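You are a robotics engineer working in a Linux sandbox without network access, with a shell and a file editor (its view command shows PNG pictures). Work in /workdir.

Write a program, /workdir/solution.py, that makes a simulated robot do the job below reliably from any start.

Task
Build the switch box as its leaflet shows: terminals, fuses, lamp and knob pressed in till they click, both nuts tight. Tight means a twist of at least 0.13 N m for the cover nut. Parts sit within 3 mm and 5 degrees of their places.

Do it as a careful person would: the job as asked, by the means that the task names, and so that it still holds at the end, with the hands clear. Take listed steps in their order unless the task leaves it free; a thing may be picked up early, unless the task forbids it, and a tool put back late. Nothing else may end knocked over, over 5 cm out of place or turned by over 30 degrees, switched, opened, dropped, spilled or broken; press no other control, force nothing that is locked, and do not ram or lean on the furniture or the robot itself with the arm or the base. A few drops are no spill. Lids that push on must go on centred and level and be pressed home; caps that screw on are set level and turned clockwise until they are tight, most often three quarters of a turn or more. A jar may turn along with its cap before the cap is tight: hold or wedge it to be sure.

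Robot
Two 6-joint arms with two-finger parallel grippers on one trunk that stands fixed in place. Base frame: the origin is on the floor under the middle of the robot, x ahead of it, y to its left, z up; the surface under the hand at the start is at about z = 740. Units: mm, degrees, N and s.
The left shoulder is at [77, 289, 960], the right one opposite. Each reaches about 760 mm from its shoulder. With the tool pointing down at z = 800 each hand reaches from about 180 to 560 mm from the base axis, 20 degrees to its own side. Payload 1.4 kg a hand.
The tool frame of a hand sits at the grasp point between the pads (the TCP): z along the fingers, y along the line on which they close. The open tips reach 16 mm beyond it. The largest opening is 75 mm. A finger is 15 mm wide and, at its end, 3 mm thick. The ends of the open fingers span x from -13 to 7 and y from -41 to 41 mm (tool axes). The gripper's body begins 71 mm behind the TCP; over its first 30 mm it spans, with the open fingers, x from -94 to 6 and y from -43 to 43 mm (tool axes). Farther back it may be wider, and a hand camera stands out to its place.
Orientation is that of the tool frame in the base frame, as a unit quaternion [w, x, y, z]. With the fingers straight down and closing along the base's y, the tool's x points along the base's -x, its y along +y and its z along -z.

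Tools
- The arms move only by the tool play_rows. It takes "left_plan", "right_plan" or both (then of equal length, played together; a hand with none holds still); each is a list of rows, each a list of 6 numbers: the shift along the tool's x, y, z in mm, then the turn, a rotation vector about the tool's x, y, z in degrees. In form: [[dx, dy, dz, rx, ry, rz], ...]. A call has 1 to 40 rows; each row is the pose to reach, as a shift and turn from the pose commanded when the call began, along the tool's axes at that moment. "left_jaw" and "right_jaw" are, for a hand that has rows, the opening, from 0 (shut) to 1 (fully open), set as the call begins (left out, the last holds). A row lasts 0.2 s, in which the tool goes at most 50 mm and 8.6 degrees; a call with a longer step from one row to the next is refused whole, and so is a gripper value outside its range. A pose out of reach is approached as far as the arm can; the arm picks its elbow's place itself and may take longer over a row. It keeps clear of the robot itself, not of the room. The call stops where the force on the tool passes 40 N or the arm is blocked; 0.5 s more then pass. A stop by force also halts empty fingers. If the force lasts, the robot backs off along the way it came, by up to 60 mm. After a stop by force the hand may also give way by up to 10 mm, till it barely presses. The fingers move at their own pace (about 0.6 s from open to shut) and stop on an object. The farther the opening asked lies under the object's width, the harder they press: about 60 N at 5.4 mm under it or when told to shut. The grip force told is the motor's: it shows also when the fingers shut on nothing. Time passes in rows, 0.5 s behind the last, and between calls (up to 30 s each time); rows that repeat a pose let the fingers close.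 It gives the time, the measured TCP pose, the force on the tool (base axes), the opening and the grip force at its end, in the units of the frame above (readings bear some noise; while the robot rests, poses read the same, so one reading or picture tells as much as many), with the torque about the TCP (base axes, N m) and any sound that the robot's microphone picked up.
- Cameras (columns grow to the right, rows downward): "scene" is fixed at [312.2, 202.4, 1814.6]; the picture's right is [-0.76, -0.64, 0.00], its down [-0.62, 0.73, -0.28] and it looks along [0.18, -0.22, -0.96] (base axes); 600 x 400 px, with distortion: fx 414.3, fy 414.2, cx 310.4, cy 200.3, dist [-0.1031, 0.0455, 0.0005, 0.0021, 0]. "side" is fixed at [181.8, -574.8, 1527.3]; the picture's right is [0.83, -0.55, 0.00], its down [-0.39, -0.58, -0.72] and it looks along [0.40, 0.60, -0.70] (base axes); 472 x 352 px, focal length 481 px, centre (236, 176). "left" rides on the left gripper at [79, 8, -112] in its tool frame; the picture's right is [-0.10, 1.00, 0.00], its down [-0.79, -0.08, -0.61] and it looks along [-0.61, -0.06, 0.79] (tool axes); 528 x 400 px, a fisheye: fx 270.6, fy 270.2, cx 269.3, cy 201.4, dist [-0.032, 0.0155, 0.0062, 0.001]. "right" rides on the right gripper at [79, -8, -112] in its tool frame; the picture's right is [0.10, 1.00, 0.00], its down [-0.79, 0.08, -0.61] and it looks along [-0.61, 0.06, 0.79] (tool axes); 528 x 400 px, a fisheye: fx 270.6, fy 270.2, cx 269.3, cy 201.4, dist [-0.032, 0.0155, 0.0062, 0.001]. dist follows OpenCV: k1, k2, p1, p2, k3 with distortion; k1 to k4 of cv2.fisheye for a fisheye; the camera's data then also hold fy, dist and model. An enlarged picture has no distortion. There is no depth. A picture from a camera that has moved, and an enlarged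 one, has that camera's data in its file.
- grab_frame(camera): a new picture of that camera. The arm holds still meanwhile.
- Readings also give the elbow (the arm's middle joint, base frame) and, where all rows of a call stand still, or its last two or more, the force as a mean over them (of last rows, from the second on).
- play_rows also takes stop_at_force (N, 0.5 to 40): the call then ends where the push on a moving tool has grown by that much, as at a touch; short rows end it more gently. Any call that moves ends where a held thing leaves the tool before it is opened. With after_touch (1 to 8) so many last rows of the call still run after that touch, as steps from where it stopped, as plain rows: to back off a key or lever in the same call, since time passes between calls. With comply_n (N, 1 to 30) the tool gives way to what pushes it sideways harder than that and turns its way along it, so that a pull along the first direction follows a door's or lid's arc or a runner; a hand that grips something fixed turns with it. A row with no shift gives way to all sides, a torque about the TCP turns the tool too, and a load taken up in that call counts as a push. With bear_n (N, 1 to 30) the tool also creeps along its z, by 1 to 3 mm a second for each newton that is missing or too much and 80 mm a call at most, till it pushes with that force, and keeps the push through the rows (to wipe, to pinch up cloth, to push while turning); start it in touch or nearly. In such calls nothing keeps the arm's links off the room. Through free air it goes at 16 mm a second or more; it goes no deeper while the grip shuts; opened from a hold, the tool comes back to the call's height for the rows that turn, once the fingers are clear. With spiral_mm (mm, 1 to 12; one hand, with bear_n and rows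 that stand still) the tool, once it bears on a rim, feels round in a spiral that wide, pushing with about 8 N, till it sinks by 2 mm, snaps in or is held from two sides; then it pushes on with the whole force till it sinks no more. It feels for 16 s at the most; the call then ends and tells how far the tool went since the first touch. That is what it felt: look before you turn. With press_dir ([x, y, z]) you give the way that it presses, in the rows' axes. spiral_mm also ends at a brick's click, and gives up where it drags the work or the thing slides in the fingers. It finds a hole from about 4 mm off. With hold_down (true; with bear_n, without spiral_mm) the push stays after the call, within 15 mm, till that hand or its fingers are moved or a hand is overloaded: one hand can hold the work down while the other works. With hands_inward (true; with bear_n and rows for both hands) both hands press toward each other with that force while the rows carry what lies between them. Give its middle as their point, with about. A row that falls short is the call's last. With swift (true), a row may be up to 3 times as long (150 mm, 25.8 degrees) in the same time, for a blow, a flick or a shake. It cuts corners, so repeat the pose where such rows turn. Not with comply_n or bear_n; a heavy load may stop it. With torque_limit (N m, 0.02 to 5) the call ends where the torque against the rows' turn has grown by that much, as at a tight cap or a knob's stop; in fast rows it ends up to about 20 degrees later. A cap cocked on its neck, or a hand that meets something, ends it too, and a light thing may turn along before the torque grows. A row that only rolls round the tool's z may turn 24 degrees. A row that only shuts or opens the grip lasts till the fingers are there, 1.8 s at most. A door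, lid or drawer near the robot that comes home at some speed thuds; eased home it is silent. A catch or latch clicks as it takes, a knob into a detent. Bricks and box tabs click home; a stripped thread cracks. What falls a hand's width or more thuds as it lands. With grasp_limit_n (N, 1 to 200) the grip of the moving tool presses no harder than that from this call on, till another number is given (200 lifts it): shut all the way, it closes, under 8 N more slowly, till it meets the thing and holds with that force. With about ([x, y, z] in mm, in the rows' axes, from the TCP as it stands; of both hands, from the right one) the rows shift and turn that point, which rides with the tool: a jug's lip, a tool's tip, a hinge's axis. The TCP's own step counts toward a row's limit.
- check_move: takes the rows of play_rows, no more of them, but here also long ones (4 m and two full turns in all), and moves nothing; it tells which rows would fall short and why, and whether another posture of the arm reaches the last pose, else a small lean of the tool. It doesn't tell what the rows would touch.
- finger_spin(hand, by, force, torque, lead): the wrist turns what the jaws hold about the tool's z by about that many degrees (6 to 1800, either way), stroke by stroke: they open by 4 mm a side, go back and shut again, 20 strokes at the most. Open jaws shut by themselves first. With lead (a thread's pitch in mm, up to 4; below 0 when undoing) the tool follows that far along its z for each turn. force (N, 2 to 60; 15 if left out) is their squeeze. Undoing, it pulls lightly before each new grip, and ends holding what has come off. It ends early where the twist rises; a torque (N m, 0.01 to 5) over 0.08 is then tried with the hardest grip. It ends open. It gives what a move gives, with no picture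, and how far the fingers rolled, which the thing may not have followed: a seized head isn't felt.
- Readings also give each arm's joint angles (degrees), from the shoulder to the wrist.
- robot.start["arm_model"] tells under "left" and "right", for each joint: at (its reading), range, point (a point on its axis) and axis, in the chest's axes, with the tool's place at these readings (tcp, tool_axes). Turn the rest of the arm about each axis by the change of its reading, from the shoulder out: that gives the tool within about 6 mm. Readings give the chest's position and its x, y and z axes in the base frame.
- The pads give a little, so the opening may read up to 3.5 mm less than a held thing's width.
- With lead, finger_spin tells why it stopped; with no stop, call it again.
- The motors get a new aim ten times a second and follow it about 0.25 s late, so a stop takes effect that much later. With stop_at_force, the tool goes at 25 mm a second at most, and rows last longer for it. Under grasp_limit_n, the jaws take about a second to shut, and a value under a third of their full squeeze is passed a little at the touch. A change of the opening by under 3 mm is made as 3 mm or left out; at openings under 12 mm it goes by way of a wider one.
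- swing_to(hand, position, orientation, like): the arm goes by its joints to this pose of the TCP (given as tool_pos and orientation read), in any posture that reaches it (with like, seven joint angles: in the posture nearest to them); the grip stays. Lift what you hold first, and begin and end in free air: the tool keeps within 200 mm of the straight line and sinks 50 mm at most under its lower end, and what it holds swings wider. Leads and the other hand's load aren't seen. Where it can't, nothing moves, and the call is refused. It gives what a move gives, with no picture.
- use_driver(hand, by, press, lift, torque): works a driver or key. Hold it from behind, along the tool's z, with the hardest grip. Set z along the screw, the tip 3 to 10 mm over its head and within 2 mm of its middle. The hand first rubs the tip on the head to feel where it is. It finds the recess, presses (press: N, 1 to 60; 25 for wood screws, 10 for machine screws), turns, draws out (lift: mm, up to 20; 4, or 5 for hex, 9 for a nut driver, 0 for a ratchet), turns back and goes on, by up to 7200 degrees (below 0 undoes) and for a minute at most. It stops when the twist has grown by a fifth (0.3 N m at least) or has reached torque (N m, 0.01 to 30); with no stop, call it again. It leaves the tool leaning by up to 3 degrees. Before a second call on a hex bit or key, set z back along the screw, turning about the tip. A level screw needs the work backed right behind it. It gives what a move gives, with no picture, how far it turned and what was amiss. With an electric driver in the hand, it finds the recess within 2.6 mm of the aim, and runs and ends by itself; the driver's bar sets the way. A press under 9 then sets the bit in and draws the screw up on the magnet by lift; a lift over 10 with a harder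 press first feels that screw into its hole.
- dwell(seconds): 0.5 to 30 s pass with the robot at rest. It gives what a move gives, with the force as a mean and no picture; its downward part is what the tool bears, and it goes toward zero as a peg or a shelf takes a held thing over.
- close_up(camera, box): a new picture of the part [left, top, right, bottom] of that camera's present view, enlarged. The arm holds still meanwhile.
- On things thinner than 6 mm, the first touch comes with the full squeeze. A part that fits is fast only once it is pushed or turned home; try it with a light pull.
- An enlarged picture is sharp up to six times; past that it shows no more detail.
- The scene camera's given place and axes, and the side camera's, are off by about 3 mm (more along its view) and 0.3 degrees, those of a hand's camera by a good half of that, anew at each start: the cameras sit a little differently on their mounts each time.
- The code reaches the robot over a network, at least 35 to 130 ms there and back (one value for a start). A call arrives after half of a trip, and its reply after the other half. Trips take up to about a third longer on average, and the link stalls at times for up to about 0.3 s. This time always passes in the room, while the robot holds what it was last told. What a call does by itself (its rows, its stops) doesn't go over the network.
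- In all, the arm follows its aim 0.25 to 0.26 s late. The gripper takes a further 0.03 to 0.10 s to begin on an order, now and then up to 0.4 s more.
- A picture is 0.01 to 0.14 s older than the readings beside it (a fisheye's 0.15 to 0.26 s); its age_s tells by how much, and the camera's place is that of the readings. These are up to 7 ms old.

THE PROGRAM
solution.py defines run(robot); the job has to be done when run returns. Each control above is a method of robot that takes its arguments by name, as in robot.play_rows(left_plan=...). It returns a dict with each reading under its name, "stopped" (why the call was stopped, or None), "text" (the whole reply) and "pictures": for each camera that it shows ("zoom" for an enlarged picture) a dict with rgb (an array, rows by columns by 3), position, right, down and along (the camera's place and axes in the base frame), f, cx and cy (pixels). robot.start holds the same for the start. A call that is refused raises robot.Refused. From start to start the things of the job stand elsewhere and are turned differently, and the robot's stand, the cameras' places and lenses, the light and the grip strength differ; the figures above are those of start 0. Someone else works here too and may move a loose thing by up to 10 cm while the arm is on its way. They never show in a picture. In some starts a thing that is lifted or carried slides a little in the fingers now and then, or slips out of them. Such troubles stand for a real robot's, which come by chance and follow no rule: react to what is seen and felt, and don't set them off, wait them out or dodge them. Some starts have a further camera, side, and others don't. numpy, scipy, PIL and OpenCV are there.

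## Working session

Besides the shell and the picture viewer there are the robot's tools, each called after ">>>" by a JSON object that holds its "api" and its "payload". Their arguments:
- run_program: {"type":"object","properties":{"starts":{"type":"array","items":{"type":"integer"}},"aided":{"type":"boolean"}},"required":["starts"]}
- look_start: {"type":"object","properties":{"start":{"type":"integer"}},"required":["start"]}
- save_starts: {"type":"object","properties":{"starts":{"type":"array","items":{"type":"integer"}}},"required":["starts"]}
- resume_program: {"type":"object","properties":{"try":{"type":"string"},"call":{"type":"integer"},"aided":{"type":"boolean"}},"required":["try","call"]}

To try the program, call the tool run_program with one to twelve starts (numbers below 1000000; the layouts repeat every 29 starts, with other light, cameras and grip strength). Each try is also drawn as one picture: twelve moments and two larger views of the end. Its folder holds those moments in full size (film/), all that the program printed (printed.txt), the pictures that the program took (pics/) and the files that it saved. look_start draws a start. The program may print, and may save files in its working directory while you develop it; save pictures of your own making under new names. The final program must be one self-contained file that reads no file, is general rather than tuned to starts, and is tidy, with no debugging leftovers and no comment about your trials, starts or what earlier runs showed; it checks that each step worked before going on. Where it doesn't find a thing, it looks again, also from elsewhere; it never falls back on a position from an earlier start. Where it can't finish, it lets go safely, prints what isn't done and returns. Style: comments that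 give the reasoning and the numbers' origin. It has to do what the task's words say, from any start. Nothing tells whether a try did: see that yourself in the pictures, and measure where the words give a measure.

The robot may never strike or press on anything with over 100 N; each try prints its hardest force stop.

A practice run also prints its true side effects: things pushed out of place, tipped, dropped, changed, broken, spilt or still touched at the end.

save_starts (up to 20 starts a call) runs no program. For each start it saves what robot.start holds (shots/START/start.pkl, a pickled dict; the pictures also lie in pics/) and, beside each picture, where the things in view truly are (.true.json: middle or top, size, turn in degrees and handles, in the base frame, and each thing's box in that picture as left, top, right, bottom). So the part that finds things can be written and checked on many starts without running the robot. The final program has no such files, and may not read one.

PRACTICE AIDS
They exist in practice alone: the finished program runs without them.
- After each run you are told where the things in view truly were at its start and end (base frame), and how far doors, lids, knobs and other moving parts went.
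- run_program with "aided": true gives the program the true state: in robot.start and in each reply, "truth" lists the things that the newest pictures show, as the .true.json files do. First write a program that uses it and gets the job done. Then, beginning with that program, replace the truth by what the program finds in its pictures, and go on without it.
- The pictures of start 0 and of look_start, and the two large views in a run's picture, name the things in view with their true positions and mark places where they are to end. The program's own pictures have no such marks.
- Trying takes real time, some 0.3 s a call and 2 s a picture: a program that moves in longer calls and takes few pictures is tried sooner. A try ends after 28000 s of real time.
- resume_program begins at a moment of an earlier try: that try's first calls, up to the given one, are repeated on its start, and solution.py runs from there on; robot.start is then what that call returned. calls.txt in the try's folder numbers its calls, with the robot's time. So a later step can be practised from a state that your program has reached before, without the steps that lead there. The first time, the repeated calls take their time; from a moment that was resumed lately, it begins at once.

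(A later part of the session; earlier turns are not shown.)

```bash
cd /workdir && cat lib/geometry.py lib/arm.py
```

```text
import functools
import heapq
import itertools

import cv2
import numpy as np
from scipy.spatial import ConvexHull, cKDTree
from scipy.spatial.transform import Rotation
from tracing import trace, checkpoint

# ----------------------------------------------------------------------------------------------------
# Geometry. Poses are 4 x 4 matrices, lengths are in mm and angles in degrees.
# ----------------------------------------------------------------------------------------------------

X, Y, Z = np.eye(3)


def rot(vector):
    """The rotation matrix of a rotation vector."""
    return cv2.Rodrigues(np.radians(np.asarray(vector, float)))[0]


def rvec(R):
    return Rotation.from_matrix(R[:3, :3]).as_rotvec(degrees=True)


def frame(R=np.eye(3), p=(0, 0, 0)):
    T = np.eye(4)
    T[:3, :3], T[:3, 3] = R, p
    return T


def shift(p):
    return frame(p=p)


def turn(vector, about=(0, 0, 0)):
    R = rot(vector)
    return frame(R, about - R @ about)


def inv(T):
    return frame(T[:3, :3].T, -T[:3, :3].T @ T[:3, 3])


def apply(T, points):
    return np.asarray(points, float) @ T[:3, :3].T + T[:3, 3]


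def twist(v):
    """A pose from a shift and a rotation vector."""
    return frame(rot(v[3:]), v[:3])


def untwist(T):
    return np.r_[T[:3, 3], rvec(T)]


def norm(v):
    return np.linalg.norm(v, axis=-1)


def unit(v):
    v = np.asarray(v, float)
    return v / np.maximum(norm(v), 1e-9)[..., None]


def angle(a, b):
    return np.degrees(np.arccos(np.clip(unit(a) @ unit(b), -1, 1)))


def between(A, B, share):
    return frame(A[:3, :3] @ rot(share * rvec(inv(A) @ B)), A[:3, 3] + share * (B - A)[:3, 3])


def rectangle(x0, x1, y0, y1, cut=0.0):
    """The outline of a rectangle, its corners cut off by `cut`."""
    if not cut:
        return [(x0, y0), (x1, y0), (x1, y1), (x0, y1)]
    return [(x0 + cut, y0), (x1 - cut, y0), (x1, y0 + cut), (x1, y1 - cut),
            (x1 - cut, y1), (x0 + cut, y1), (x0, y1 - cut), (x0, y0 + cut)]


# ----------------------------------------------------------------------------------------------------
# Kinematics, with the link lengths of robot.start["arm_model"]. The joints are taken as azimuth,
# shoulder, elbow, wrist pitch, wrist yaw and roll, with the same signs for both arms.
# ----------------------------------------------------------------------------------------------------

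SIDE = {'left': 1, 'right': -1}
BASE = {hand: np.array([60.0, 300.0 * side, 960.0]) for hand, side in SIDE.items()}
SHOULDER_OUT, UPPER_ARM, FOREARM, WRIST = 20.0, 264.0, np.array([245.0, 0.0, 60.0]), 74.0
TCP = np.array([44.0, 0.0, 166.3])             # from the wrist's middle, in the tool's axes
DOWN = np.diag([-1.0, 1.0, -1.0])              # the tool's axes with the fingers straight down
# The arm model's ranges, cut to the room ahead. The arm is straight at an elbow of 14 and stops following at 24.
JOINT_LOW = np.array([-100, -60, 24, -88, -88, -118.0])
JOINT_HIGH = np.array([100, 110, 165, 88, 88, 118.0])


def chain(hand, q):
    """The tool's pose, and a point on each joint's axis with that axis."""
    R = rot(Z * q[0])
    points, axes = [BASE[hand]], [Z]
    for link, bend in ((X * SHOULDER_OUT, q[1]), (Z * UPPER_ARM, q[2] - 90), (FOREARM, q[3] - 90)):
        points.append(points[-1] + R @ link)
        axes.append(R[:, 1])
        R = R @ rot(Y * bend)
    points += [points[-1] - R[:, 2] * WRIST] * 2
    axes.append(R[:, 0])
    R = R @ rot(X * q[4])
    axes.append(R[:, 2])
    R = R @ rot(Z * q[5]) @ DOWN
    return frame(R, points[-1] + R @ TCP), np.array(points), np.array(axes)


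def fk(hand, q):
    return chain(hand, q)[0]


def jacobian(hand, q, point=(0, 0, 0)):
    """Shift of a point of the tool and turn of the tool, in the base's axes, for a degree of each joint."""
    T, points, axes = chain(hand, q)
    return np.vstack([np.radians(np.cross(axes, apply(T, point) - points)).T, axes.T])


def ik(hand, T):
    """The joints for one tool pose or an array of them. Out of reach, the elbow comes out straight."""
    R = T[..., :3, :3]
    wrist = T[..., :3, 3] - R @ TCP - BASE[hand]
    azimuth = np.arctan2(wrist[..., 1], wrist[..., 0])
    c, s = np.cos(azimuth)[..., None], np.sin(azimuth)[..., None]
    R = R @ DOWN
    out, across = c * R[..., 0, :] + s * R[..., 1, :], c * R[..., 1, :] - s * R[..., 0, :]
    pitch = np.arctan2(out[..., 2], R[..., 2, 2])
    x = norm(wrist[..., :2]) - SHOULDER_OUT + WRIST * np.sin(pitch)
    z = wrist[..., 2] + WRIST * np.cos(pitch)
    fore = norm(FOREARM)
    bend = np.arccos(np.clip((x * x + z * z - UPPER_ARM ** 2 - fore ** 2) / (2 * UPPER_ARM * fore), -1, 1))
    shoulder = np.arctan2(x, z) - np.arctan2(fore * np.sin(bend), UPPER_ARM + fore * np.cos(bend))
    elbow = bend + np.arctan2(FOREARM[2], FOREARM[0])
    yaw, roll = np.arcsin(np.clip(-across[..., 2], -1, 1)), np.arctan2(across[..., 0], across[..., 1])
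    return np.degrees(np.stack([azimuth, shoulder, elbow, np.pi + pitch - shoulder - elbow, yaw, roll], axis=-1))


def joint_room(q):
    """How far the nearest joint is from its limit. Near straight, the elbow's degrees are worth less."""
    return np.minimum((q - JOINT_LOW) * [1, 1, 0.3, 1, 1, 1], JOINT_HIGH - q).min(axis=-1)


def weight_torques(hand, q):
    """Rough torques (N m) of the links' weights on the joints; only their pattern matters."""
    T, points, axes = chain(hand, q)
    masses = np.array([0, 1.2, 1.0, 0.45, 0.4, 0.7])
    middles = np.vstack([(points[:5] + points[1:]) / 2, points[5] + T[:3, 2] * 75])
    return np.array([np.cross(masses[j:] @ (middles[j:] - points[j]), -Z * 9.81e-3) @ axes[j] for j in range(6)])


def adjoint(T):
    """Takes a twist in the frame T into the frame that T is given in."""
    R = T[:3, :3]
    return np.block([[R, np.radians(np.cross(T[:3, 3], R.T)).T], [np.zeros((3, 3)), R]])
from vision import *

# ----------------------------------------------------------------------------------------------------
# An arm: moving its soft, sticky joints, and knowing where its tool truly is
# ----------------------------------------------------------------------------------------------------

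# These were measured on the arms. A sliding joint trails its aim by LEAD (rows: going down, going up),
# and by LAG seconds of its speed; a joint at rest starts only when the aim leads by KICK more, and it
# comes to rest within about SCATTER of where it should.
LEAD = np.array([[-0.33, -1.45, -0.85, -0.75, -0.68, -0.55], [0.3, 1.15, 0.6, 0.7, 0.65, 0.55]])
KICK = np.array([0.03, 0.35, 0.25, 0.15, 0.2, 0.15])
SCATTER = np.array([0.09, 0.2, 0.25, 0.18, 0.1, 0.1])
LAG = np.array([0, 0, 0, 0.13, 0.13, 0.1])
STIFFNESS = np.array([80, 78, 76, 10, 10, 10.0])        # N m a radian
FLEX = 0.13                                             # mm that the tool seems to sink for each N it pushes
BACKLASH = 0.17                                         # play between a motor and its link, to each side
ROW_TIME, ROW_SHIFT, ROW_TURN, MOST_ROWS = 0.2, 48.0, 8.3, 40
FULL_OPENING = 75.0

# How the true tool may differ from the readings: the deviation of each unknown.
UNKNOWNS = {'offset': [3.0] * 6,                        # of the joints' zeros
            'sag': [0.01, 0.3, 0.3, 1, 1, 0.01],        # degrees for each N m of the links' weight
            'slack': [0.15, 0.1, 0.1, 0.1, 0.15, 0.15],
            'base': [4, 4, 3, 0.35, 0.35, 0.3],         # the arm's stand against the box as first seen
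            'local': [0.6, 0.6, 0.6, 0.12, 0.12, 0.12],     # what is left over; it fades as the arm moves
            'mount': [1.8, 1.8, 2.2, 0.2, 0.2, 0.2]}    # of the camera on the gripper
OFFSET, SAG, SLACK, STAND, LOCAL, MOUNT = (slice(6 * i, 6 * i + 6) for i in range(6))
DEVIATION = np.concatenate(list(UNKNOWNS.values()))


class Blocked(Exception):
    """The robot stopped a move by itself."""


def read_pose(reply, hand):
    w, x, y, z = reply[hand + '_orientation']
    return frame(Rotation.from_quat([x, y, z, w]).as_matrix(), reply[hand + '_tool_pos'])


class Arm:
    def __init__(self, robot, hand):
        self.robot, self.hand = robot, hand
        self.lens = robot.start['pictures'][hand]
        self.mount = inv(read_pose(robot.start, hand)) @ camera_frame(self.lens)
        self.lead = LEAD.copy()
        self.x, self.P = np.zeros(len(DEVIATION)), np.diag(DEVIATION ** 2)
        self.x[SLACK] = -BACKLASH * np.array([1, 0.6, 0.6, 0.5, 1, 0.8])
        self.q, self.slack, self.sounds, self.load = None, np.zeros(6), [], (0, None)
        self.take(robot.start)
        self.aim, self.aim_known = self.q.copy(), False

    # Readings

    def take(self, reply):
        """Takes in a reply's readings. The joints are read to 0.1 degrees; the tool's place is finer."""
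        j, m = reply[self.hand + '_joint angles'], SIDE[self.hand]
        q = np.array([-m * j[0], j[1], j[3], j[4], m * (j[5] - 90), m * j[6]])
        J = jacobian(self.hand, q)[:3]
        q = q + J.T @ np.linalg.solve(J @ J.T + 9 * np.eye(3), reply[self.hand + '_tool_pos'] - fk(self.hand, q)[:3, 3])
        if self.q is not None:
            self.slack = np.clip(self.slack + (q - self.q) / BACKLASH, -1, 1)
            kept = np.exp(-norm(jacobian(self.hand, q) @ (q - self.q) * [1, 1, 1, 4, 4, 4]) / 250)
            self.x[LOCAL] *= kept
            self.P[LOCAL] *= kept
            self.P[:, LOCAL] *= kept
            self.P[LOCAL, LOCAL] += np.diag((1 - kept ** 2) * DEVIATION[LOCAL] ** 2)
        self.q, self.reply = q, reply
        self.opening, self.squeeze = reply[self.hand + '_gripper_width'], reply[self.hand + '_gripper_force']
        self.force = np.array(reply[self.hand + '_force'])
        self.sounds += [line for line in reply['text'].splitlines() if line.startswith('heard')]

    def errors(self, q, x):
        return x[OFFSET] + x[SAG] * weight_torques(self.hand, q) + x[SLACK] * self.slack

    def tool(self, q=None, x=None):
        """The true pose of the tool at the joint readings q."""
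        q, x = self.q if q is None else q, self.x if x is None else x
        return self.stand(x) @ fk(self.hand, q + self.errors(q, x)) @ twist(x[LOCAL])

    def stand(self, x):
        return shift(x[STAND][:3]) @ turn(x[STAND][3:], BASE[self.hand])

    def camera(self, q=None, x=None):
        return self.tool(q, x) @ self.mount @ twist((self.x if x is None else x)[MOUNT])

    def joints(self, T):
        """The joint readings at which the tool truly is at T. For an array of poses the sag is taken as now."""
        q = ik(self.hand, inv(self.stand(self.x)) @ T @ inv(twist(self.x[LOCAL])))
        return q - self.errors(q - self.errors(q, self.x) if q.ndim == 1 else self.q, self.x)

    # Seeing

    def look(self, points, margin=0):
        """An enlarged picture that shows these points, and spans at least `margin` pixels to each side."""
        box = zoom_box(self.lens, apply(inv(self.camera()), points), margin)
        picture = self.robot.close_up(camera=self.hand, box=box)['pictures']['zoom']
        return View(picture, self.camera(), [(gripper_shape(round(self.opening)), self.tool(), 1.5)])

    def learn(self, view, shape, T, on_hand=False, play=0.15):
        """Corrects the arm's errors by a shape whose pose is known, in the room or on the hand (a Kalman step).

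        The shape may have so many mm of `play` on the level. Returns the pose that it is seen in, if it is."""
        def seen(x):
            return inv(self.mount @ twist(x[MOUNT]) if on_hand else self.camera(x=x)) @ T
        back, before = inv(seen(self.x)), self.x.copy()
        H = np.array([untwist(back @ seen(self.x + 0.01 * e)) / 0.01 for e in np.eye(len(self.x))]).T
        spread = H @ self.P @ H.T + np.diag([play, play, 0.15, 0.06, 0.06, 0.4 * play]) ** 2
        prior = view.T @ seen(self.x)
        doubt = 2.5 * np.sqrt(np.diag(spread))
        reach, swivel = norm(doubt[:3]) * view.f / norm(seen(self.x)[:3, 3]), int(doubt[3:].max() / 2)
        starts = search(view, shape, prior, min(reach, 130), 2 * np.arange(-swivel, swivel + 1), 4) if reach > 12 else [prior]
        fit = max((Fit([view], shape, start, spread, prior=prior) for start in starts), key=lambda f: f.found)
        trace('learn', self.hand, len(starts), fit.count, fit.found, fit.strain, fit.change, view=view, items=[(shape, fit.T)])
        if fit.found < 0.45 or fit.count < 40 or fit.strain > 60:
            return None
        gain = self.P @ H.T @ np.linalg.inv(spread)
        for _ in range(3):
            self.x = before + gain @ (fit.change - untwist(back @ seen(self.x)) + H @ (self.x - before))
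        self.P -= gain @ (spread - fit.spread) @ gain.T
        return self.camera() @ inv(view.T) @ fit.T

    # Moving

    def play(self, aims, opening=None, **options):
        """Plays a list of joint aims as rows, splitting steps that are too long for a row."""
        poses = [fk(self.hand, self.aim)]
        for a, b in zip([self.aim, *aims], aims):
            step = untwist(inv(poses[-1]) @ fk(self.hand, b))
            n = int(1.05 * max(norm(step[:3]) / ROW_SHIFT, norm(step[3:]) / ROW_TURN) / (3 if 'swift' in options else 1)) + 1
            poses += [fk(self.hand, a + (b - a) * (i + 1) / n) for i in range(n)]
        if opening is not None:
            options[self.hand + '_jaw'] = float(np.clip(opening / FULL_OPENING, 0, 1))
        self.aim = np.array(aims[-1])
        while len(poses) > 1:
            # A call's rows turn by less than half a turn, so that their rotation vectors run on smoothly.
            rows = (untwist(inv(poses[0]) @ T) for T in poses[1:1 + MOST_ROWS])
            rows = [row.tolist() for row in itertools.takewhile(lambda row: norm(row[3:]) < 155, rows)]
            poses = poses[len(rows):]
            self.take(self.robot.play_rows(**{self.hand + '_plan': rows}, **options))
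            if self.reply['stopped']:
                self.aim, self.aim_known = self.q.copy(), False
                raise Blocked(self.reply['stopped'])

    def swing(self, q):
        """A move by the robot's own planner, after which the aim is known exactly."""
        T = fk(self.hand, q)
        x, y, z, w = Rotation.from_matrix(T[:3, :3]).as_quat()
        self.take(self.robot.swing_to(hand=self.hand, position=T[:3, 3].tolist(), orientation=[w, x, y, z]))
        self.aim, self.aim_known = np.array(q), not self.reply['stopped']

    def bearing(self, q):
        """How far the joints' aims have to lead to bear the load in the hand."""
        weight, middle = self.load
        return self.loading(Z * weight, middle, q=q) if weight else np.zeros(6)

    def leading(self, path):
        """The aims that take the joints along a path (a point a row), with friction, lag and load allowed for."""
        lead = np.clip(self.aim - self.q - self.bearing(self.q), *self.lead)
        aims, last, sense = [], self.q, np.zeros(6)
        for q in path:
            moves = np.abs(q - last) > 0.08
            now = np.where(moves, np.sign(q - last), sense)
            lead = np.where(moves, np.where(q > last, *self.lead[::-1]), lead)
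            aims.append(np.where(moves, q, last) + lead + moves * (q - last) * LAG / ROW_TIME
                        + (now != sense) * now * KICK / 2 + self.bearing(q))
            last, sense = np.where(moves, q, last), now
        return aims

    def follow(self, path, opening=None, rests=3, **options):
        """Goes along a path of joint readings. Three rows of rest let the arm stand still in the next picture."""
        before, path = self.q, list(path) + [path[-1]] * rests
        self.play(self.leading(path), opening, **options)
        # A joint that has slid some way shows its friction.
        lead, slid = self.aim - self.q - self.bearing(self.q), self.q - before
        for k, sense in enumerate((-1, 1)):
            shows = (sense * slid > 2) & (np.abs(lead - self.lead[k]) < 0.6) & (rests == 3)
            self.lead[k] += 0.12 * shows * (lead - self.lead[k])
        trace('  lead', np.where(np.abs(slid) > 2, lead, np.nan), self.load[0])

    def line(self, T, speed=40.0):
        """The path that takes the tool straight to T, at `speed` mm a second and slower toward its end."""
        here = self.tool()
        step = untwist(inv(here) @ T)
        n = int(max(norm(step[:3]), 5 * norm(step[3:])) / speed / ROW_TIME * 1.3) + 1
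        return [self.joints(between(here, T, np.sin(np.pi / 2 * (i + 1) / n))) for i in range(n)]

    def go(self, T, speed=40.0, opening=None, rests=3):
        self.follow(self.line(T, speed), opening, rests)

    def miss(self, T, point=(0, 0, 0)):
        """What is missing till the tool is at T: the shift of a point of it and the turn, in the base's axes."""
        here = self.tool()
        return np.r_[apply(T, point) - apply(here, point), rvec(T @ inv(here))]

    def settle(self, T, point=(0, 0, 0), within=(0.7, 2.0, 1.2, 1.2), tries=5):
        """Trims the tool's pose till a point of it is `within` T: sideways, in height, in lean and in turn.

        A joint lands only roughly where it is sent, so each trim moves just those joints that gain by it.
        The sideways miss is taken as it will be once the shoulder has made up for the miss in height."""
        for attempt in range(tries + 1):
            J = jacobian(self.hand, self.q, point)
            measure = np.eye(6)
            measure[:2, 2] = -J[:2, 1] / J[2, 1]
            measure /= np.array(within)[[0, 0, 1, 2, 2, 3], None]
            miss = measure @ self.miss(T, point)
            trace('  settle', attempt, miss)
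            if max(norm(miss[:2]), abs(miss[2]), norm(miss[3:5]), abs(miss[5])) < 1 + 0.08 * attempt:
                return True
            if attempt < tries:
                best = (np.inf, None)
                for used in np.array(list(itertools.product((0, 1), repeat=6))[1:]):
                    A = measure @ J * used
                    step = np.linalg.solve(A.T @ A + 0.15 * np.eye(6), A.T @ miss)
                    left = norm(miss - A @ step) ** 2 + ((A * SCATTER) ** 2).sum()
                    best = min(best, (left, step), key=lambda option: option[0])
                step = best[1]
                aim = self.slack_aim() + step + np.sign(step) * self.friction()
                self.play([aim + np.sign(step) * KICK, aim, aim])
        return False

    def slack_aim(self):
        """The aim at which no joint strains against its friction, so that none creeps."""
        return self.q + self.lead.mean(axis=0) + self.bearing(self.q)

    def friction(self):
        return np.ptp(self.lead, axis=0) / 2

    def raised(self, T, point, height):
        """The pose from which the shoulder alone lowers a point of the tool by `height` to where it is at T."""
        q = self.joints(T)
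        return self.tool(q + np.eye(6)[1] * height / jacobian(self.hand, q, point)[2, 1])

    def lowering(self, height, point):
        """Aims that lower a point of the tool by the shoulder alone: the other joints stick, and add no error."""
        step = -height / jacobian(self.hand, self.q, point)[2, 1]
        return [self.slack_aim() + np.eye(6)[1] * (self.friction() + share * step) for share in (0.5, 0.8, 1, 1, 1)]

    def loading(self, force, point=(0, 0, 0), torque=(0, 0, 0), q=None):
        """How far the joints' aims have to lead for the tool to push with `force` at a point and to twist."""
        J = jacobian(self.hand, self.q if q is None else q, point)
        return np.degrees((np.degrees(J[:3]).T @ force / 1000 + J[3:].T @ torque) / STIFFNESS)

    def pressing(self, T, point, force):
        """The aim at which the tool, being at T, pushes down through one of its points with `force`."""
        return self.slack_aim() + self.joints(T) - self.q + self.loading(-Z * force, point) + np.eye(6)[1] * self.friction()

    def ramp(self, aim, rows):
        self.play([*np.linspace(self.aim, aim, rows + 1)[1:], aim])

    def jaws(self, opening, **options):
        self.play([self.aim], opening, **options)
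```

```bash
cd /workdir && cat lib/things.py lib/hands.py
```

```text
from arm import *

# ----------------------------------------------------------------------------------------------------
# The parts and the bench
# ----------------------------------------------------------------------------------------------------

UPRIGHT, ON_SIDE, ON_END, UPSIDE_DOWN = (turn(v) for v in (0 * X, 90 * X, 90 * Y, 180 * X))
BOARD_TOP = 752.0       # the table's height, as the task gives it, and the board's thickness


class Kind:
    """A kind of part: its shape, the ways it lies, those it may be laid down in, and how it can be gripped.

    A grip is the line on which the fingers close, the point between them and the part's width there."""

    def __init__(self, name, shape, lies, rests, grips, likeness, weight=0.0):
        self.name, self.shape, self.weight = name, shape, weight
        self.lies, self.rests = ([shift(-Z * apply(T, shape.corners)[:, 2].min()) @ T for T in ways]
                                 for ways in (lies, rests))
        self.twins = np.array([turn(Z * 360 * k / likeness) for k in range(likeness)])     # turns that don't show
        self.round = likeness > 2
        self.radius = norm(shape.corners).max()
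        grasps = []
        for (line, point, width), lean, depth in itertools.product(grips, range(0, 360, 5), (1.5, 4, 7, 10)):
            for closing in (line, -line) if line[2] or likeness == 1 else (line,):
                along = rot(line * lean) @ (X if line[2] else -Z)
                G = frame(np.c_[np.cross(closing, along), closing, along], point + (depth - TIP) * along)
                if shape.distance(apply(G, SKIN + SKIN_OPENING * width)).min() > 0:
                    grasps.append((G, width, depth))
        self.grasps, self.widths, self.depths = (np.array(v) for v in zip(*grasps))

    def nearest_twin(self, T, like):
        """The pose that looks the same as T and is turned least from `like`."""
        if self.round:
            side = inv(T) @ like
            return T @ turn(Z * np.degrees(np.arctan2(side[1, 0] - side[0, 1], side[0, 0] + side[1, 1])))
        return min(T @ self.twins, key=lambda twin: norm(rvec(inv(like) @ twin)))


EVERY_WAY = (ON_SIDE, UPRIGHT, UPSIDE_DOWN, ON_END)
TERMINAL = Kind('terminal', terminal_shape(), EVERY_WAY, (UPRIGHT, ON_SIDE),
                [(X, 3 * Z, 40), (X, 8 * Z, 40), (Y, 4 * Z, 14), (Z, 3 * Z, 22)], 2)
FUSE = Kind('fuse', fuse_shape(), (ON_SIDE, UPSIDE_DOWN, ON_END), (ON_SIDE, ON_END),
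            [(X, 5 * Z, 42), (Y, 6 * Z, 18), (Z, 5 * Z, 18)], 2)
GROMMET = Kind('grommet', grommet_shape(), (UPRIGHT, ON_SIDE, UPSIDE_DOWN, ON_END), (UPRIGHT, ON_SIDE),
               [(Y, 4 * Z, 13), (X, 0 * Z, 28), (Z, 0 * Z, 25)], 2)
NUT = Kind('nut', nut_shape(), (UPRIGHT, UPSIDE_DOWN, ON_SIDE), (UPRIGHT, UPSIDE_DOWN, ON_SIDE),
           [(X, 2.5 * Z, 21.4)], 24)
KNOB = Kind('knob', knob_shape(), (UPRIGHT, UPSIDE_DOWN, ON_SIDE), (UPRIGHT, UPSIDE_DOWN, ON_SIDE),
            [(X, 0 * Z, 27.4)], 24)
LAMP = Kind('lamp', lamp_shape(), (UPRIGHT, ON_SIDE), (UPRIGHT,), [(X, 10 * Z, 17.5)], 24)
COVER = Kind('cover', cover_shape(), (UPRIGHT,), (), [(Y, np.array([10, 0, 15.0]), 60)], 1, 2.1)


class Part:
    def __init__(self, name, kind, T=None):
        self.name, self.kind, self.T = name, kind, T
        self.seated = False


class Seat:
    """Where a part belongs, in the box's frame, and how it gets there.

    It is lined up `gap` mm over its first touch, which is `entry` mm over the seat. It then slides freely down
    to `loose` mm over the seat, and is pressed home with `forces`."""

    def __init__(self, p, entry, loose, forces, within=(0.6, 2.0, 1.2, 1.2), gap=3.5):
        self.T, self.entry, self.loose, self.forces = shift(p), entry, loose, forces
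        self.within, self.gap = within, gap


class Bench:
    """Where everything is. The box stands loose on the board, and is in `doubt` by some mm after a touch."""

    def __init__(self, board, box, parts):
        self.board, self.box, self.parts, self.doubt = board, box, parts, 0.3
        self.cover = next(part for part in parts if part.kind is COVER)

    def at(self, x, y, z):
        return self.board @ shift((x, y, z))

    def landmark(self):
        """The shape that tells best where the box is, and its pose."""
        return (COVER.shape, self.cover.T) if self.cover.seated else (BOX, self.box)

    def move_box(self, old, new):
        """Moves the box, with all that is in it, on the level as a landmark has moved."""
        change = shift((new - old)[:3, 3] * [1, 1, 0]) @ turn(Z * rvec(new @ inv(old))[2], old[:3, 3])
        self.box, self.doubt = change @ self.box, 0.3
        for part in self.parts:
            if part.seated:
                part.T = change @ part.T

    def solids(self, but=None):
        """The fixed things and the loose ones, as shapes with their poses."""
        others = [part for part in self.parts if part is not but and part.T is not None]
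        fixed = [(BOX, self.box), (FIXTURES, self.board), (SURROUNDINGS, self.board)]
        fixed += [(part.kind.shape, part.T) for part in others if part.seated or part.kind is COVER]
        return fixed, [(part.kind.shape, part.T) for part in others if not (part.seated or part.kind is COVER)]

    def clearance(self, points, but=None, doubt=0.0):
        """How far points, each in `doubt` by so many mm, keep from the ground, fixed things and loose ones."""
        doubt = doubt + np.zeros(len(points))
        gaps = []
        for group in ([(GROUND, self.board)], *self.solids(but)):
            gap = 25.0
            for shape, T in group:
                local = (points - T[:3, 3]) @ T[:3, :3]
                near = ((local > shape.low - gap) & (local < shape.high + gap)).all(axis=1)
                if near.any():
                    gap = min(gap, (shape.distance(local[near]) - doubt[near]).min())
            gaps.append(gap)
        return gaps

    def gripper_clearance(self, T, openings, but=None):
        """The same for the gripper at T. A degree's error in its lean puts its far ends in doubt."""
        points = np.vstack([apply(T, SKIN + SKIN_OPENING * opening) for opening in openings])
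        low = points[:, 2] < self.box[2, 3] + 110
        return self.clearance(points[low], but, np.tile(0.017 * norm(SKIN - TIP * Z), len(openings))[low])

    def free_spots(self, part, count=12):
        """Places on the board with room to lay a part down, well apart; roomy ones near the robot come first."""
        ring = np.array([(0, 0, 10), *[rot(Z * a) @ (r, 0, 10) for a in range(0, 360, 30) for r in (12, 25)]])
        grid = np.array(list(itertools.product(range(-130, 120, 20), range(-290, 291, 20), [0])))
        points = apply(self.board, (grid[:, None] + ring).reshape(-1, 3))
        room = np.full(len(points), 40.0)
        for shape, T in sum(self.solids(part), []):
            local = apply(inv(T), points)
            near = ((local > shape.low - 40) & (local < shape.high + 40)).all(axis=1)
            room[near] = np.minimum(room[near], shape.distance(local[near]))
        room = room.reshape(len(grid), -1).min(axis=1)
        worth, spots = np.where(room > 10, 100 + room - 0.15 * grid[:, 0], 0), []
        while len(spots) < count and worth.max() > 0:
            spots.append(grid[worth.argmax()])
            worth[norm(grid - spots[-1]) < 65] = 0
        return [self.at(*spot) for spot in spots]

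    def free_nests(self, part):
        nests = [self.at(x, y, NEST_TOP + 4) for x, y in NESTS] if part.kind is FUSE else []
        return [T for T in nests if self.clearance(apply(T, FUSE.shape.skin), part)[2] > 5]


# ----------------------------------------------------------------------------------------------------
# Planning: which hand takes a part how, and where it is laid down to be taken anew
# ----------------------------------------------------------------------------------------------------

LIFT = 55.0             # takes a part's foot from the box's floor over its rim
PICK_ROOM, RELEASE_ROOM = (14.0, 7.0), 5.0      # how much wider than a part the fingers come, and leave


class Move:
    """A part is taken at `start` and put at `end`, with the tool at `grasp` in the part's frame."""

    def __init__(self, arm, kind, index, start, end, room, last, nested):
        self.arm, self.start, self.end, self.room, self.last, self.nested = arm, start, end, room, last, nested
        self.index, self.grasp, self.width = index, kind.grasps[index], kind.widths[index]


def shortfall(value, enough, least):
    """A cost that grows from 0 where a value is `enough` to 1 at its `least`, and bars anything below."""
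    return np.where(value < least, np.inf, np.clip((enough - value) / (enough - least), 0, 1) ** 2)


class Planner:
    """Finds the cheapest chain of moves that takes a part to its seat.

    A move costs 1, and more with little room for the joints or the gripper. Reach is worked out for every
    place and grasp at once; collisions, which take longer, only for the places that a best chain uses."""

    def __init__(self, bench, arms, part):
        self.bench, self.arms, self.part, self.kind = bench, arms, part, part.kind
        self.lows = {}

    def reach_costs(self, P, floor):
        """Costs by arm, twin and grasp of holding the part at P, with nothing in the way but a level floor."""
        kind = self.kind
        T = (P @ kind.twins)[:, None] @ kind.grasps
        key = (P[2] - [0, 0, 0, floor]).round(2).tobytes()
        if key not in self.lows:
            up = T[..., 2, :3]
            self.lows[key] = (up @ SKIN_HULL.T).min(axis=-1) + T[..., 2, 3] - floor - np.abs(up[..., 1]) * kind.widths / 2
        open_to = (self.lows[key] > 0) & (T[..., 2, 2] < -0.35)
        costs = np.full((len(self.arms), *open_to.shape), np.inf, np.float32)
        for cost, arm in zip(costs, self.arms):
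            room = np.minimum(*(joint_room(arm.joints(shift(Z * z) @ T[open_to])) for z in (0, LIFT)))
            cost[open_to] = 0.8 * shortfall(room, 9, 1.5) + 0.1 * (1 + T[open_to][:, 2, 2])
        return costs

    def crowd_cost(self, T, width, rooms):
        """The cost of the gripper's nearness to other things, with the best of these openings."""
        options = []
        for k, room in enumerate(rooms):
            ground, fixed, loose = self.bench.gripper_clearance(T, [min(width + room, FULL_OPENING), width], self.part)
            options.append((0.3 * shortfall(ground, 3, 0.3) + shortfall(fixed, 5, 0.3)
                            + 1.5 * shortfall(loose, 4, -2) + 0.3 * k, room))
            if options[0][0] < 0.3:
                break
        return min(options)

    def add_crowding(self, P, costs, rooms, wanted):
        """Adds the collisions' costs for each wanted grasp's best twin; bars the other grasps' twins."""
        for g in np.flatnonzero(wanted & np.isfinite(costs).any(axis=(0, 1))):
            best = np.full(len(self.arms), np.inf)
            for t in np.argsort(costs[:, :, g].min(axis=0)):
                if (costs[:, t, g] < best - 0.03).any():
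                    T = P @ self.kind.twins[t] @ self.kind.grasps[g]
                    costs[:, t, g] += self.crowd_cost(T, self.kind.widths[g], rooms)[0]
                    best = np.minimum(best, costs[:, t, g])
                else:
                    costs[:, t, g] = np.inf

    def stops(self):
        """The poses in which the part can be laid down on the way, each with a toll for how shaky it is."""
        yaws = [turn(Z * a) for a in range(0, 360, 30)]
        stops = [(T, 0.2) for T in self.bench.free_nests(self.part)]
        for spot, rest in itertools.product(self.bench.free_spots(self.part), self.kind.rests):
            level = abs(rest[2, 2]) > 0.9
            stops += [(spot @ yaw @ rest, 0.1 if rest[2, 3] < 15 else 0.6)
                      for yaw in (yaws if not level else yaws[:1] if self.kind.round else yaws[:6])]
        return stops

    def plan(self, seat, final_costs, avoid=()):
        """The chain of moves to the seat, or None. `final_costs` rates the grasps for seating the part."""
        kind, top = self.kind, self.bench.box[2, 3]
        places, tolls, rooms = [self.part.T, seat], [np.inf, np.inf], [PICK_ROOM, (RELEASE_ROOM,)]
        costs = [self.reach_costs(self.part.T, top - BOARD), self.reach_costs(seat, top) + final_costs]
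        for arm, index in avoid:
            like = (norm(kind.grasps[:, :3, 2] - kind.grasps[index, :3, 2]) < 0.2) & (kind.widths == kind.widths[index])
            costs[0][self.arms.index(arm), :, like] += 1.5
        checked = np.zeros((2, len(kind.grasps)), bool)
        cost, chain = self.search(places, tolls, rooms, costs, checked)
        if cost > 2.3:          # two moves cost at least that
            for T, toll in self.stops():
                places.append(T), tolls.append(toll), rooms.append(PICK_ROOM[:1]), costs.append(self.reach_costs(T, top))
            checked = np.pad(checked, ((0, len(places) - 2), (0, 0)))
            cost, chain = self.search(places, tolls, rooms, costs, checked)
        return chain and [self.move(places, costs, rooms, *link) for link in chain]

    def search(self, places, tolls, rooms, costs, checked):
        """The cheapest chain whose collisions have all been looked into, and its cost."""
        grasps = self.kind.grasps
        table = np.array([c.min(axis=1).ravel() for c in costs])
        fee = np.tile(1 + 0.25 * shortfall(self.kind.depths, 9, 0), len(self.arms))
        while True:
            cost, chain = self.cheapest(table, fee, np.array(tolls))
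            fresh = [(p, h % len(grasps)) for a, h, b in chain or () for p in (a, b) if not checked[p, h % len(grasps)]]
            if not fresh:
                return cost, chain
            for p, g in fresh:
                wanted = ~checked[p] & (norm(grasps[:, :3, 2] - grasps[g, :3, 2]) < 0.2)
                self.add_crowding(places[p], costs[p], rooms[p], wanted)
                checked[p] |= wanted
                table[p] = costs[p].min(axis=1).ravel()

    @staticmethod
    def cheapest(table, fee, tolls):
        """Links (place, hold, place) from place 0 to place 1, given each place's cost for each hold."""
        holds, stages, best = table[0] + fee, [], (np.inf, None)
        for length in range(1, 6):
            ends = holds + table[1]
            if ends.min() < best[0]:
                chain, hold, place = [], ends.argmin(), 1
                for came_from, brought_by in reversed(stages):
                    chain.insert(0, (came_from[hold], hold, place))
                    place = came_from[hold]
                    hold = brought_by[place]
                best = ends.min(), [(0, hold, place)] + chain
            if best[0] < length + 1.1:
                break
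            laid = table + holds.astype(np.float32)
            taken = table + (laid.min(axis=1) + tolls).astype(np.float32)[:, None]
            stages.append((taken.argmin(axis=0), laid.argmin(axis=1)))
            holds = taken.min(axis=0) + fee
        return best

    def move(self, places, costs, rooms, a, hold, b):
        side, g = divmod(hold, len(self.kind.grasps))
        start, end = (places[p] @ self.kind.twins[costs[p][side, :, g].argmin()] for p in (a, b))
        cost, room = self.crowd_cost(start @ self.kind.grasps[g], self.kind.widths[g], rooms[a])
        move = Move(self.arms[side], self.kind, g, start, end, room, b == 1,
                    b > 1 and self.kind is FUSE and end[2, 2] > 0.9)
        move.costs = (costs[a][side, :, g].min(), costs[b][side, :, g].min())
        return move


def strokes(arm, seat, grasps):
    """For each grasp of a nut on its stud, the longest clockwise stroke that the arm can follow: start, degrees."""
    yaws = np.arange(180, -180, -6)
    T = (seat @ np.array([turn(Z * yaw) for yaw in yaws]))[:, None] @ grasps
    follows = joint_room(arm.joints(T)) > 5
    run, longest, last = np.zeros((3, len(grasps)))
    for k in range(2 * len(yaws)):
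        run = (run + 1) * follows[k % len(yaws)]
        last, longest = np.where(run > longest, k, last), np.maximum(run, longest)
    return 180 - 6 * (last - longest + 1), 6 * (longest - 1)
from things import *

# ----------------------------------------------------------------------------------------------------
# What the hands do
# ----------------------------------------------------------------------------------------------------

PARKED = np.array([50, -15, 98, 80, 0, 0.0])     # the left arm's joints beside the board, out of the cameras' way
PADS = (TIP - 5) * Z                            # about where the pads hold a part


class Mishap(Exception):
    """A step did not go as meant; the bench has to be looked at anew."""


def pointing(p, yaw=0.0, lean=0.0):
    """A tool pose: fingers down, then leaning away from the robot and turned about the vertical."""
    return frame(rot(Z * yaw) @ rot(-Y * lean) @ DOWN, p)


def spread_in(T, deviations):
    """The covariance, in a part's frame, of a twist with these deviations in the frame T (given in the part's)."""
    return adjoint(T) @ np.diag(np.square(deviations)) @ adjoint(T).T


class Hand:
    """An arm at the bench, and the part that it holds."""

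    def __init__(self, arm, bench):
        self.arm, self.bench = arm, bench
        self.part, self.grip, self.width = None, None, 0      # the part, its pose in the tool's frame, its width

    # Going about

    def clearance(self, T, opening):
        gaps = self.bench.gripper_clearance(T, [opening], self.part)
        if self.part:
            gaps += self.bench.clearance(apply(T @ self.grip, self.part.kind.shape.skin), self.part)
        return min(gaps)

    def travel(self, q, opening=None):
        """Goes to the joints q through free air, the shoulder raising the arm on the way as far as is needed."""
        arm = self.arm
        if not arm.aim_known:
            arm.swing(arm.q)
        wide = max(arm.opening, opening or 0)
        enough = min(20, *(self.clearance(arm.tool(end), wide) - 1 for end in (arm.q, q)))
        for bump in (0, 3, 6, 10, 15, 22, 30):
            n = int(max((np.abs(q - arm.q) / [3.5, 3.5, 3.5, 5, 5, 6]).max(), bump / 1.5)) + 2
            share = (1 - np.cos(np.pi * np.arange(1, n + 1) / n)) / 2
            path = arm.q + np.outer(share, q - arm.q) - np.outer(np.sin(np.pi * share) ** 0.6 * bump, np.eye(6)[1])
            path[-1] = q
            if all(self.clearance(arm.tool(step), wide) > enough for step in path):
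                break
        arm.follow(path, opening)

    def park(self):
        q = PARKED * [SIDE[self.arm.hand], 1, 1, 1, 1, 1]
        if np.abs(self.arm.q - q).max() > 8:
            self.travel(q)

    # Looking

    def look(self, points, but=None, margin=0):
        """A picture of these points in which the hand's load and all things but one count as screens."""
        view = self.arm.look(points, margin)
        view.screens += [(part.kind.shape, part.T, 1.0) for part in self.bench.parts
                         if part is not but and part is not self.part and part.T is not None
                         and view.inside(view.project(part.T[:3, 3]), -150 - 10 * part.kind.radius)]
        if self.part and self.part is not but:
            view.screens.append((self.part.kind.shape, self.arm.tool() @ self.grip, 2.5))
        return view

    def sight(self, spot):
        """Learns where the tool and the box truly are from what shows of the box round a spot."""
        arm = self.arm
        shape, T = self.bench.landmark()
        eye, points = arm.camera()[:3, 3], apply(T, shape.points)
        # A cover in the hand hides all but the box's near wall, so that has to show from end to end.
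        for cone, doubt in ((48, 0), (60, 3)) if self.part is self.bench.cover else ((30, 0), (42, 3)):
            view = self.look(np.vstack([points[angle(points - eye, spot - eye) < cone], spot]), margin=50)
            view.screens = [screen for screen in view.screens if screen[0] is not shape]
            view.screens += [] if shape is BOX else [(BOX, self.bench.box, 0.5)]
            seen = arm.learn(view, shape, T, play=self.bench.doubt + doubt)
            if seen is not None:
                self.bench.move_box(T, seen)
                trace('box', untwist(inv(self.bench.board) @ self.bench.box))
                return
        raise Mishap('the %s hand does not find the box' % arm.hand)

    def calibrate(self):
        """Learns the arm's errors from its own fingers and from views of the box in very different postures."""
        arm, middle = self.arm, apply(self.bench.box, 30 * Z)
        poses = []
        for yaw, lean, far in itertools.product(range(-120, 121, 20), range(-10, 51, 10), (230, 280)):
            T = pointing((0, 0, 0), yaw, lean)
            T = shift(middle - apply(T @ arm.mount, unit((0, -0.3, 1)) * far)) @ T
            if joint_room(ik(arm.hand, T)) > 4 and T[2, 3] > middle[2] + 85 and T[0, 3] < middle[0] + 40:
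                poses.append(T)
        joints = ik(arm.hand, np.array(poses))
        apart, found = 1000 - np.abs(joints[:, 3:] - [40, 0, 0]).sum(axis=1), 0
        for _ in range(9):
            k = apart.argmax()
            apart = np.minimum(apart, norm((joints - joints[k]) * [2, 2, 1, 1, 1.5, 0.5]))
            self.travel(arm.joints(poses[k]), FULL_OPENING)
            if not found:
                view = arm.look(apply(arm.tool(), [(0, y, z) for y in (-55, 55) for z in (-15, 20)]))
                view.screens = []
                arm.learn(view, gripper_shape(arm.opening), np.eye(4), on_hand=True)
            view = self.look(apply(self.bench.box, BOX.corners), margin=0 if found else 150)
            found += arm.learn(view, BOX, self.bench.box) is not None
            if found == 5:
                return True
        return found > 1

    def refit(self, part, T, deviations=(5, 5, 1.5, 0.7, 0.7, 6)):
        """Fits a part that should lie near T to a new picture."""
        shape = part.kind.shape
        view = self.look(apply(T, shape.corners), part, 30)
        view.screens += [(BOX, self.bench.box, 0.5), (FIXTURES, self.bench.board, 0.3)]
        spread = spread_in(frame(T[:3, :3].T), deviations)
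        starts = [T] + (search(view, shape, T, 60, (-8, 0, 8), 3) if deviations[0] > 2 else [])
        fit = max((Fit([view], shape, start, spread, prior=T) for start in starts), key=lambda f: f.found)
        trace('refit', part.name, fit.count, fit.found, fit.strain, fit.T[:3, 3], (fit.T - T)[:3, 3], rvec(fit.T @ inv(T)), view=view, items=[(shape, fit.T)])
        return fit

    def check_grip(self):
        """Measures how the part sits in the fingers. The pads square it; it can shift only in their plane."""
        arm, shape = self.arm, self.part.kind.shape
        if abs(arm.opening + 1 - self.width) > 3:
            raise Mishap('the %s is not in the fingers' % self.part.name)
        T = arm.tool() @ self.grip
        view = self.look(apply(T, shape.corners), self.part, 30)
        view.screens[1:] = []
        spread = spread_in(inv(self.grip) @ shift(PADS), (2.5, 0.5, 2.5, 1, 5, 1))
        fits = [Fit([view], shape, start, spread, prior=T) for start in [T] + search(view, shape, T, 30, (0,), 2)]
        fit = max(fits, key=lambda f: f.found - 0.005 * f.strain)
        trace('grip', self.part.name, arm.opening, fit.count, fit.found, fit.strain, untwist(shift(-PADS) @ inv(arm.tool()) @ fit.T @ inv(self.grip) @ shift(PADS)), view=view, items=[(shape, fit.T)])
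        self.grip = inv(arm.tool()) @ fit.T

    # Taking and leaving

    def pick(self, part, move):
        arm = self.arm
        self.travel(arm.joints(shift(Z * LIFT) @ move.start @ move.grasp), move.width + move.room)
        fit = self.refit(part, move.start)
        T = part.kind.nearest_twin(fit.T, move.start) @ move.grasp
        above = shift(Z * (apply(fit.T, part.kind.shape.corners)[:, 2].max() - apply(T, TIP * Z)[2] + 7)) @ T
        arm.go(above)
        arm.settle(above, TIP * Z, (1.5, 4, 2, 2), 3)
        arm.go(T, 25)
        arm.settle(T, TIP * Z, (1.8, 1.3, 2.5, 2.5), 2)
        trace('at grasp', arm.miss(T, TIP * Z))
        # The pads centre and square the part; what the tool misses in their plane stays.
        off = untwist(shift(-PADS) @ inv(arm.tool()) @ T @ shift(PADS)) * [1, 0, 1, 0, 1, 0]
        self.grip = shift(PADS) @ twist(off) @ shift(-PADS) @ inv(move.grasp)
        arm.jaws(0)
        trace('shut', arm.opening, arm.squeeze)
        self.part, self.width, part.T = part, move.width, None
        arm.load = part.kind.weight, self.grip[:3, 3]
        arm.go(shift(Z * LIFT) @ T, 50)
        self.check_grip()

    def relax(self):
        self.arm.ramp(self.arm.slack_aim(), int(np.abs(self.arm.aim - self.arm.q).max() / 5) + 1)

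    def release(self, room):
        """Takes the strain off the arm, opens the fingers and draws them straight up."""
        arm = self.arm
        arm.load = 0, None
        self.relax()
        arm.jaws(self.width + room)
        self.part.T, self.part = arm.tool() @ self.grip, None
        arm.go(shift(Z * LIFT) @ arm.tool(), 50)

    def lay(self, move):
        """Lays the part down to take it anew."""
        arm, part = self.arm, self.part
        T = move.end @ inv(self.grip)
        foot = apply(inv(T), move.end[:3, 3] - Z * 10)
        self.travel(arm.joints(shift(Z * LIFT) @ T))
        self.check_grip()
        T = move.end @ inv(self.grip)
        if move.nested:
            arm.learn(self.look(apply(move.end, 2 * part.kind.shape.corners)), FIXTURES, self.bench.board, play=0.7)
        above = arm.raised(T, foot, 5) if not move.nested else shift(Z * 14) @ T
        arm.go(above)
        arm.settle(above, foot, (1.2, 2, 2, 2) if move.nested else (5, 2.5, 2, 5), 3)
        if move.nested:
            arm.go(shift(-Z * 2) @ T, 20)
        else:
            arm.play(arm.lowering(2.5 - arm.miss(T, foot)[2], foot))
        trace('laid', arm.miss(T, foot), arm.force)
        self.release(PICK_ROOM[0])
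        part.T = move.end

    # Seating

    def land(self, seat, end, aside=0.0):
        """Lines the part up over its seat, at `end` in the box's frame, and lowers it a little past the first touch.

        Returns the tool's pose when the part is home, and the part's foot in the tool's frame."""
        arm, bench = self.arm, self.bench

        def poised():
            foot = apply(self.grip, (0, 0, self.part.kind.shape.low[2]))
            return arm.raised(bench.box @ shift((aside, 0, seat.entry)) @ end @ inv(self.grip), foot, seat.gap), foot
        for _ in range(3):
            self.sight((bench.box @ end)[:3, 3])
            if norm(arm.miss(*poised())[:3]) < 6:
                break
            arm.go(poised()[0])
        self.check_grip()
        above, foot = poised()
        arm.settle(above, foot, seat.within, 6)
        arm.play(arm.lowering(seat.gap + 7 - arm.miss(above, foot)[2], foot))
        bench.doubt = 2.0
        trace('landed', arm.miss(bench.box @ end @ inv(self.grip), foot), arm.force, arm.q)
        return bench.box @ shift((aside, 0, 0)) @ end @ inv(self.grip), foot

    def press(self, home, foot, force, height=0.0):
        """Presses the part down toward a height over its seat. Returns the height that it has got to."""
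        self.arm.ramp(self.arm.pressing(shift(Z * height) @ home, foot, force), 3)
        trace('press', force, self.arm.miss(home, foot), self.arm.force, self.arm.sounds)
        return FLEX * force - self.arm.miss(home, foot)[2]

    def enter(self, seat, end):
        """Gets the part started on its seat, trying a little to each side in turn, and slides it as far as it goes."""
        arm = self.arm
        self.travel(arm.joints(shift(Z * LIFT) @ self.bench.box @ end @ inv(self.grip)))
        for aside in (0, -0.6, 0.6, 0, -1.2, 1.2, 0, -1.8, 1.8):
            home, foot = self.land(seat, end, aside)
            arm.sounds.clear()
            height = -arm.miss(home, foot)[2]
            # A chamfer may need a push to guide the part in.
            for force in (2, 7) if seat.forces else (2,):
                if height > seat.entry - 1.8:
                    height = self.press(home, foot, force, seat.entry - 2)
            if height < seat.entry - 1.8:
                if height > seat.loose + 3:
                    arm.go(shift(Z * seat.loose) @ home, 25)
                    trace('slid', arm.miss(home, foot), arm.force)
                return home, foot
            self.relax()
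            arm.go(arm.raised(shift(Z * seat.entry) @ home, foot, seat.gap), 25)
        raise Mishap('the %s does not go in' % self.part.name)

    def seat(self, seat, end):
        """Puts the part on its seat and presses it home."""
        home, foot = self.enter(seat, end)
        for force in seat.forces or (3,):
            height = self.press(home, foot, force)
            if self.arm.sounds:
                return True
        return height < 2.5
```

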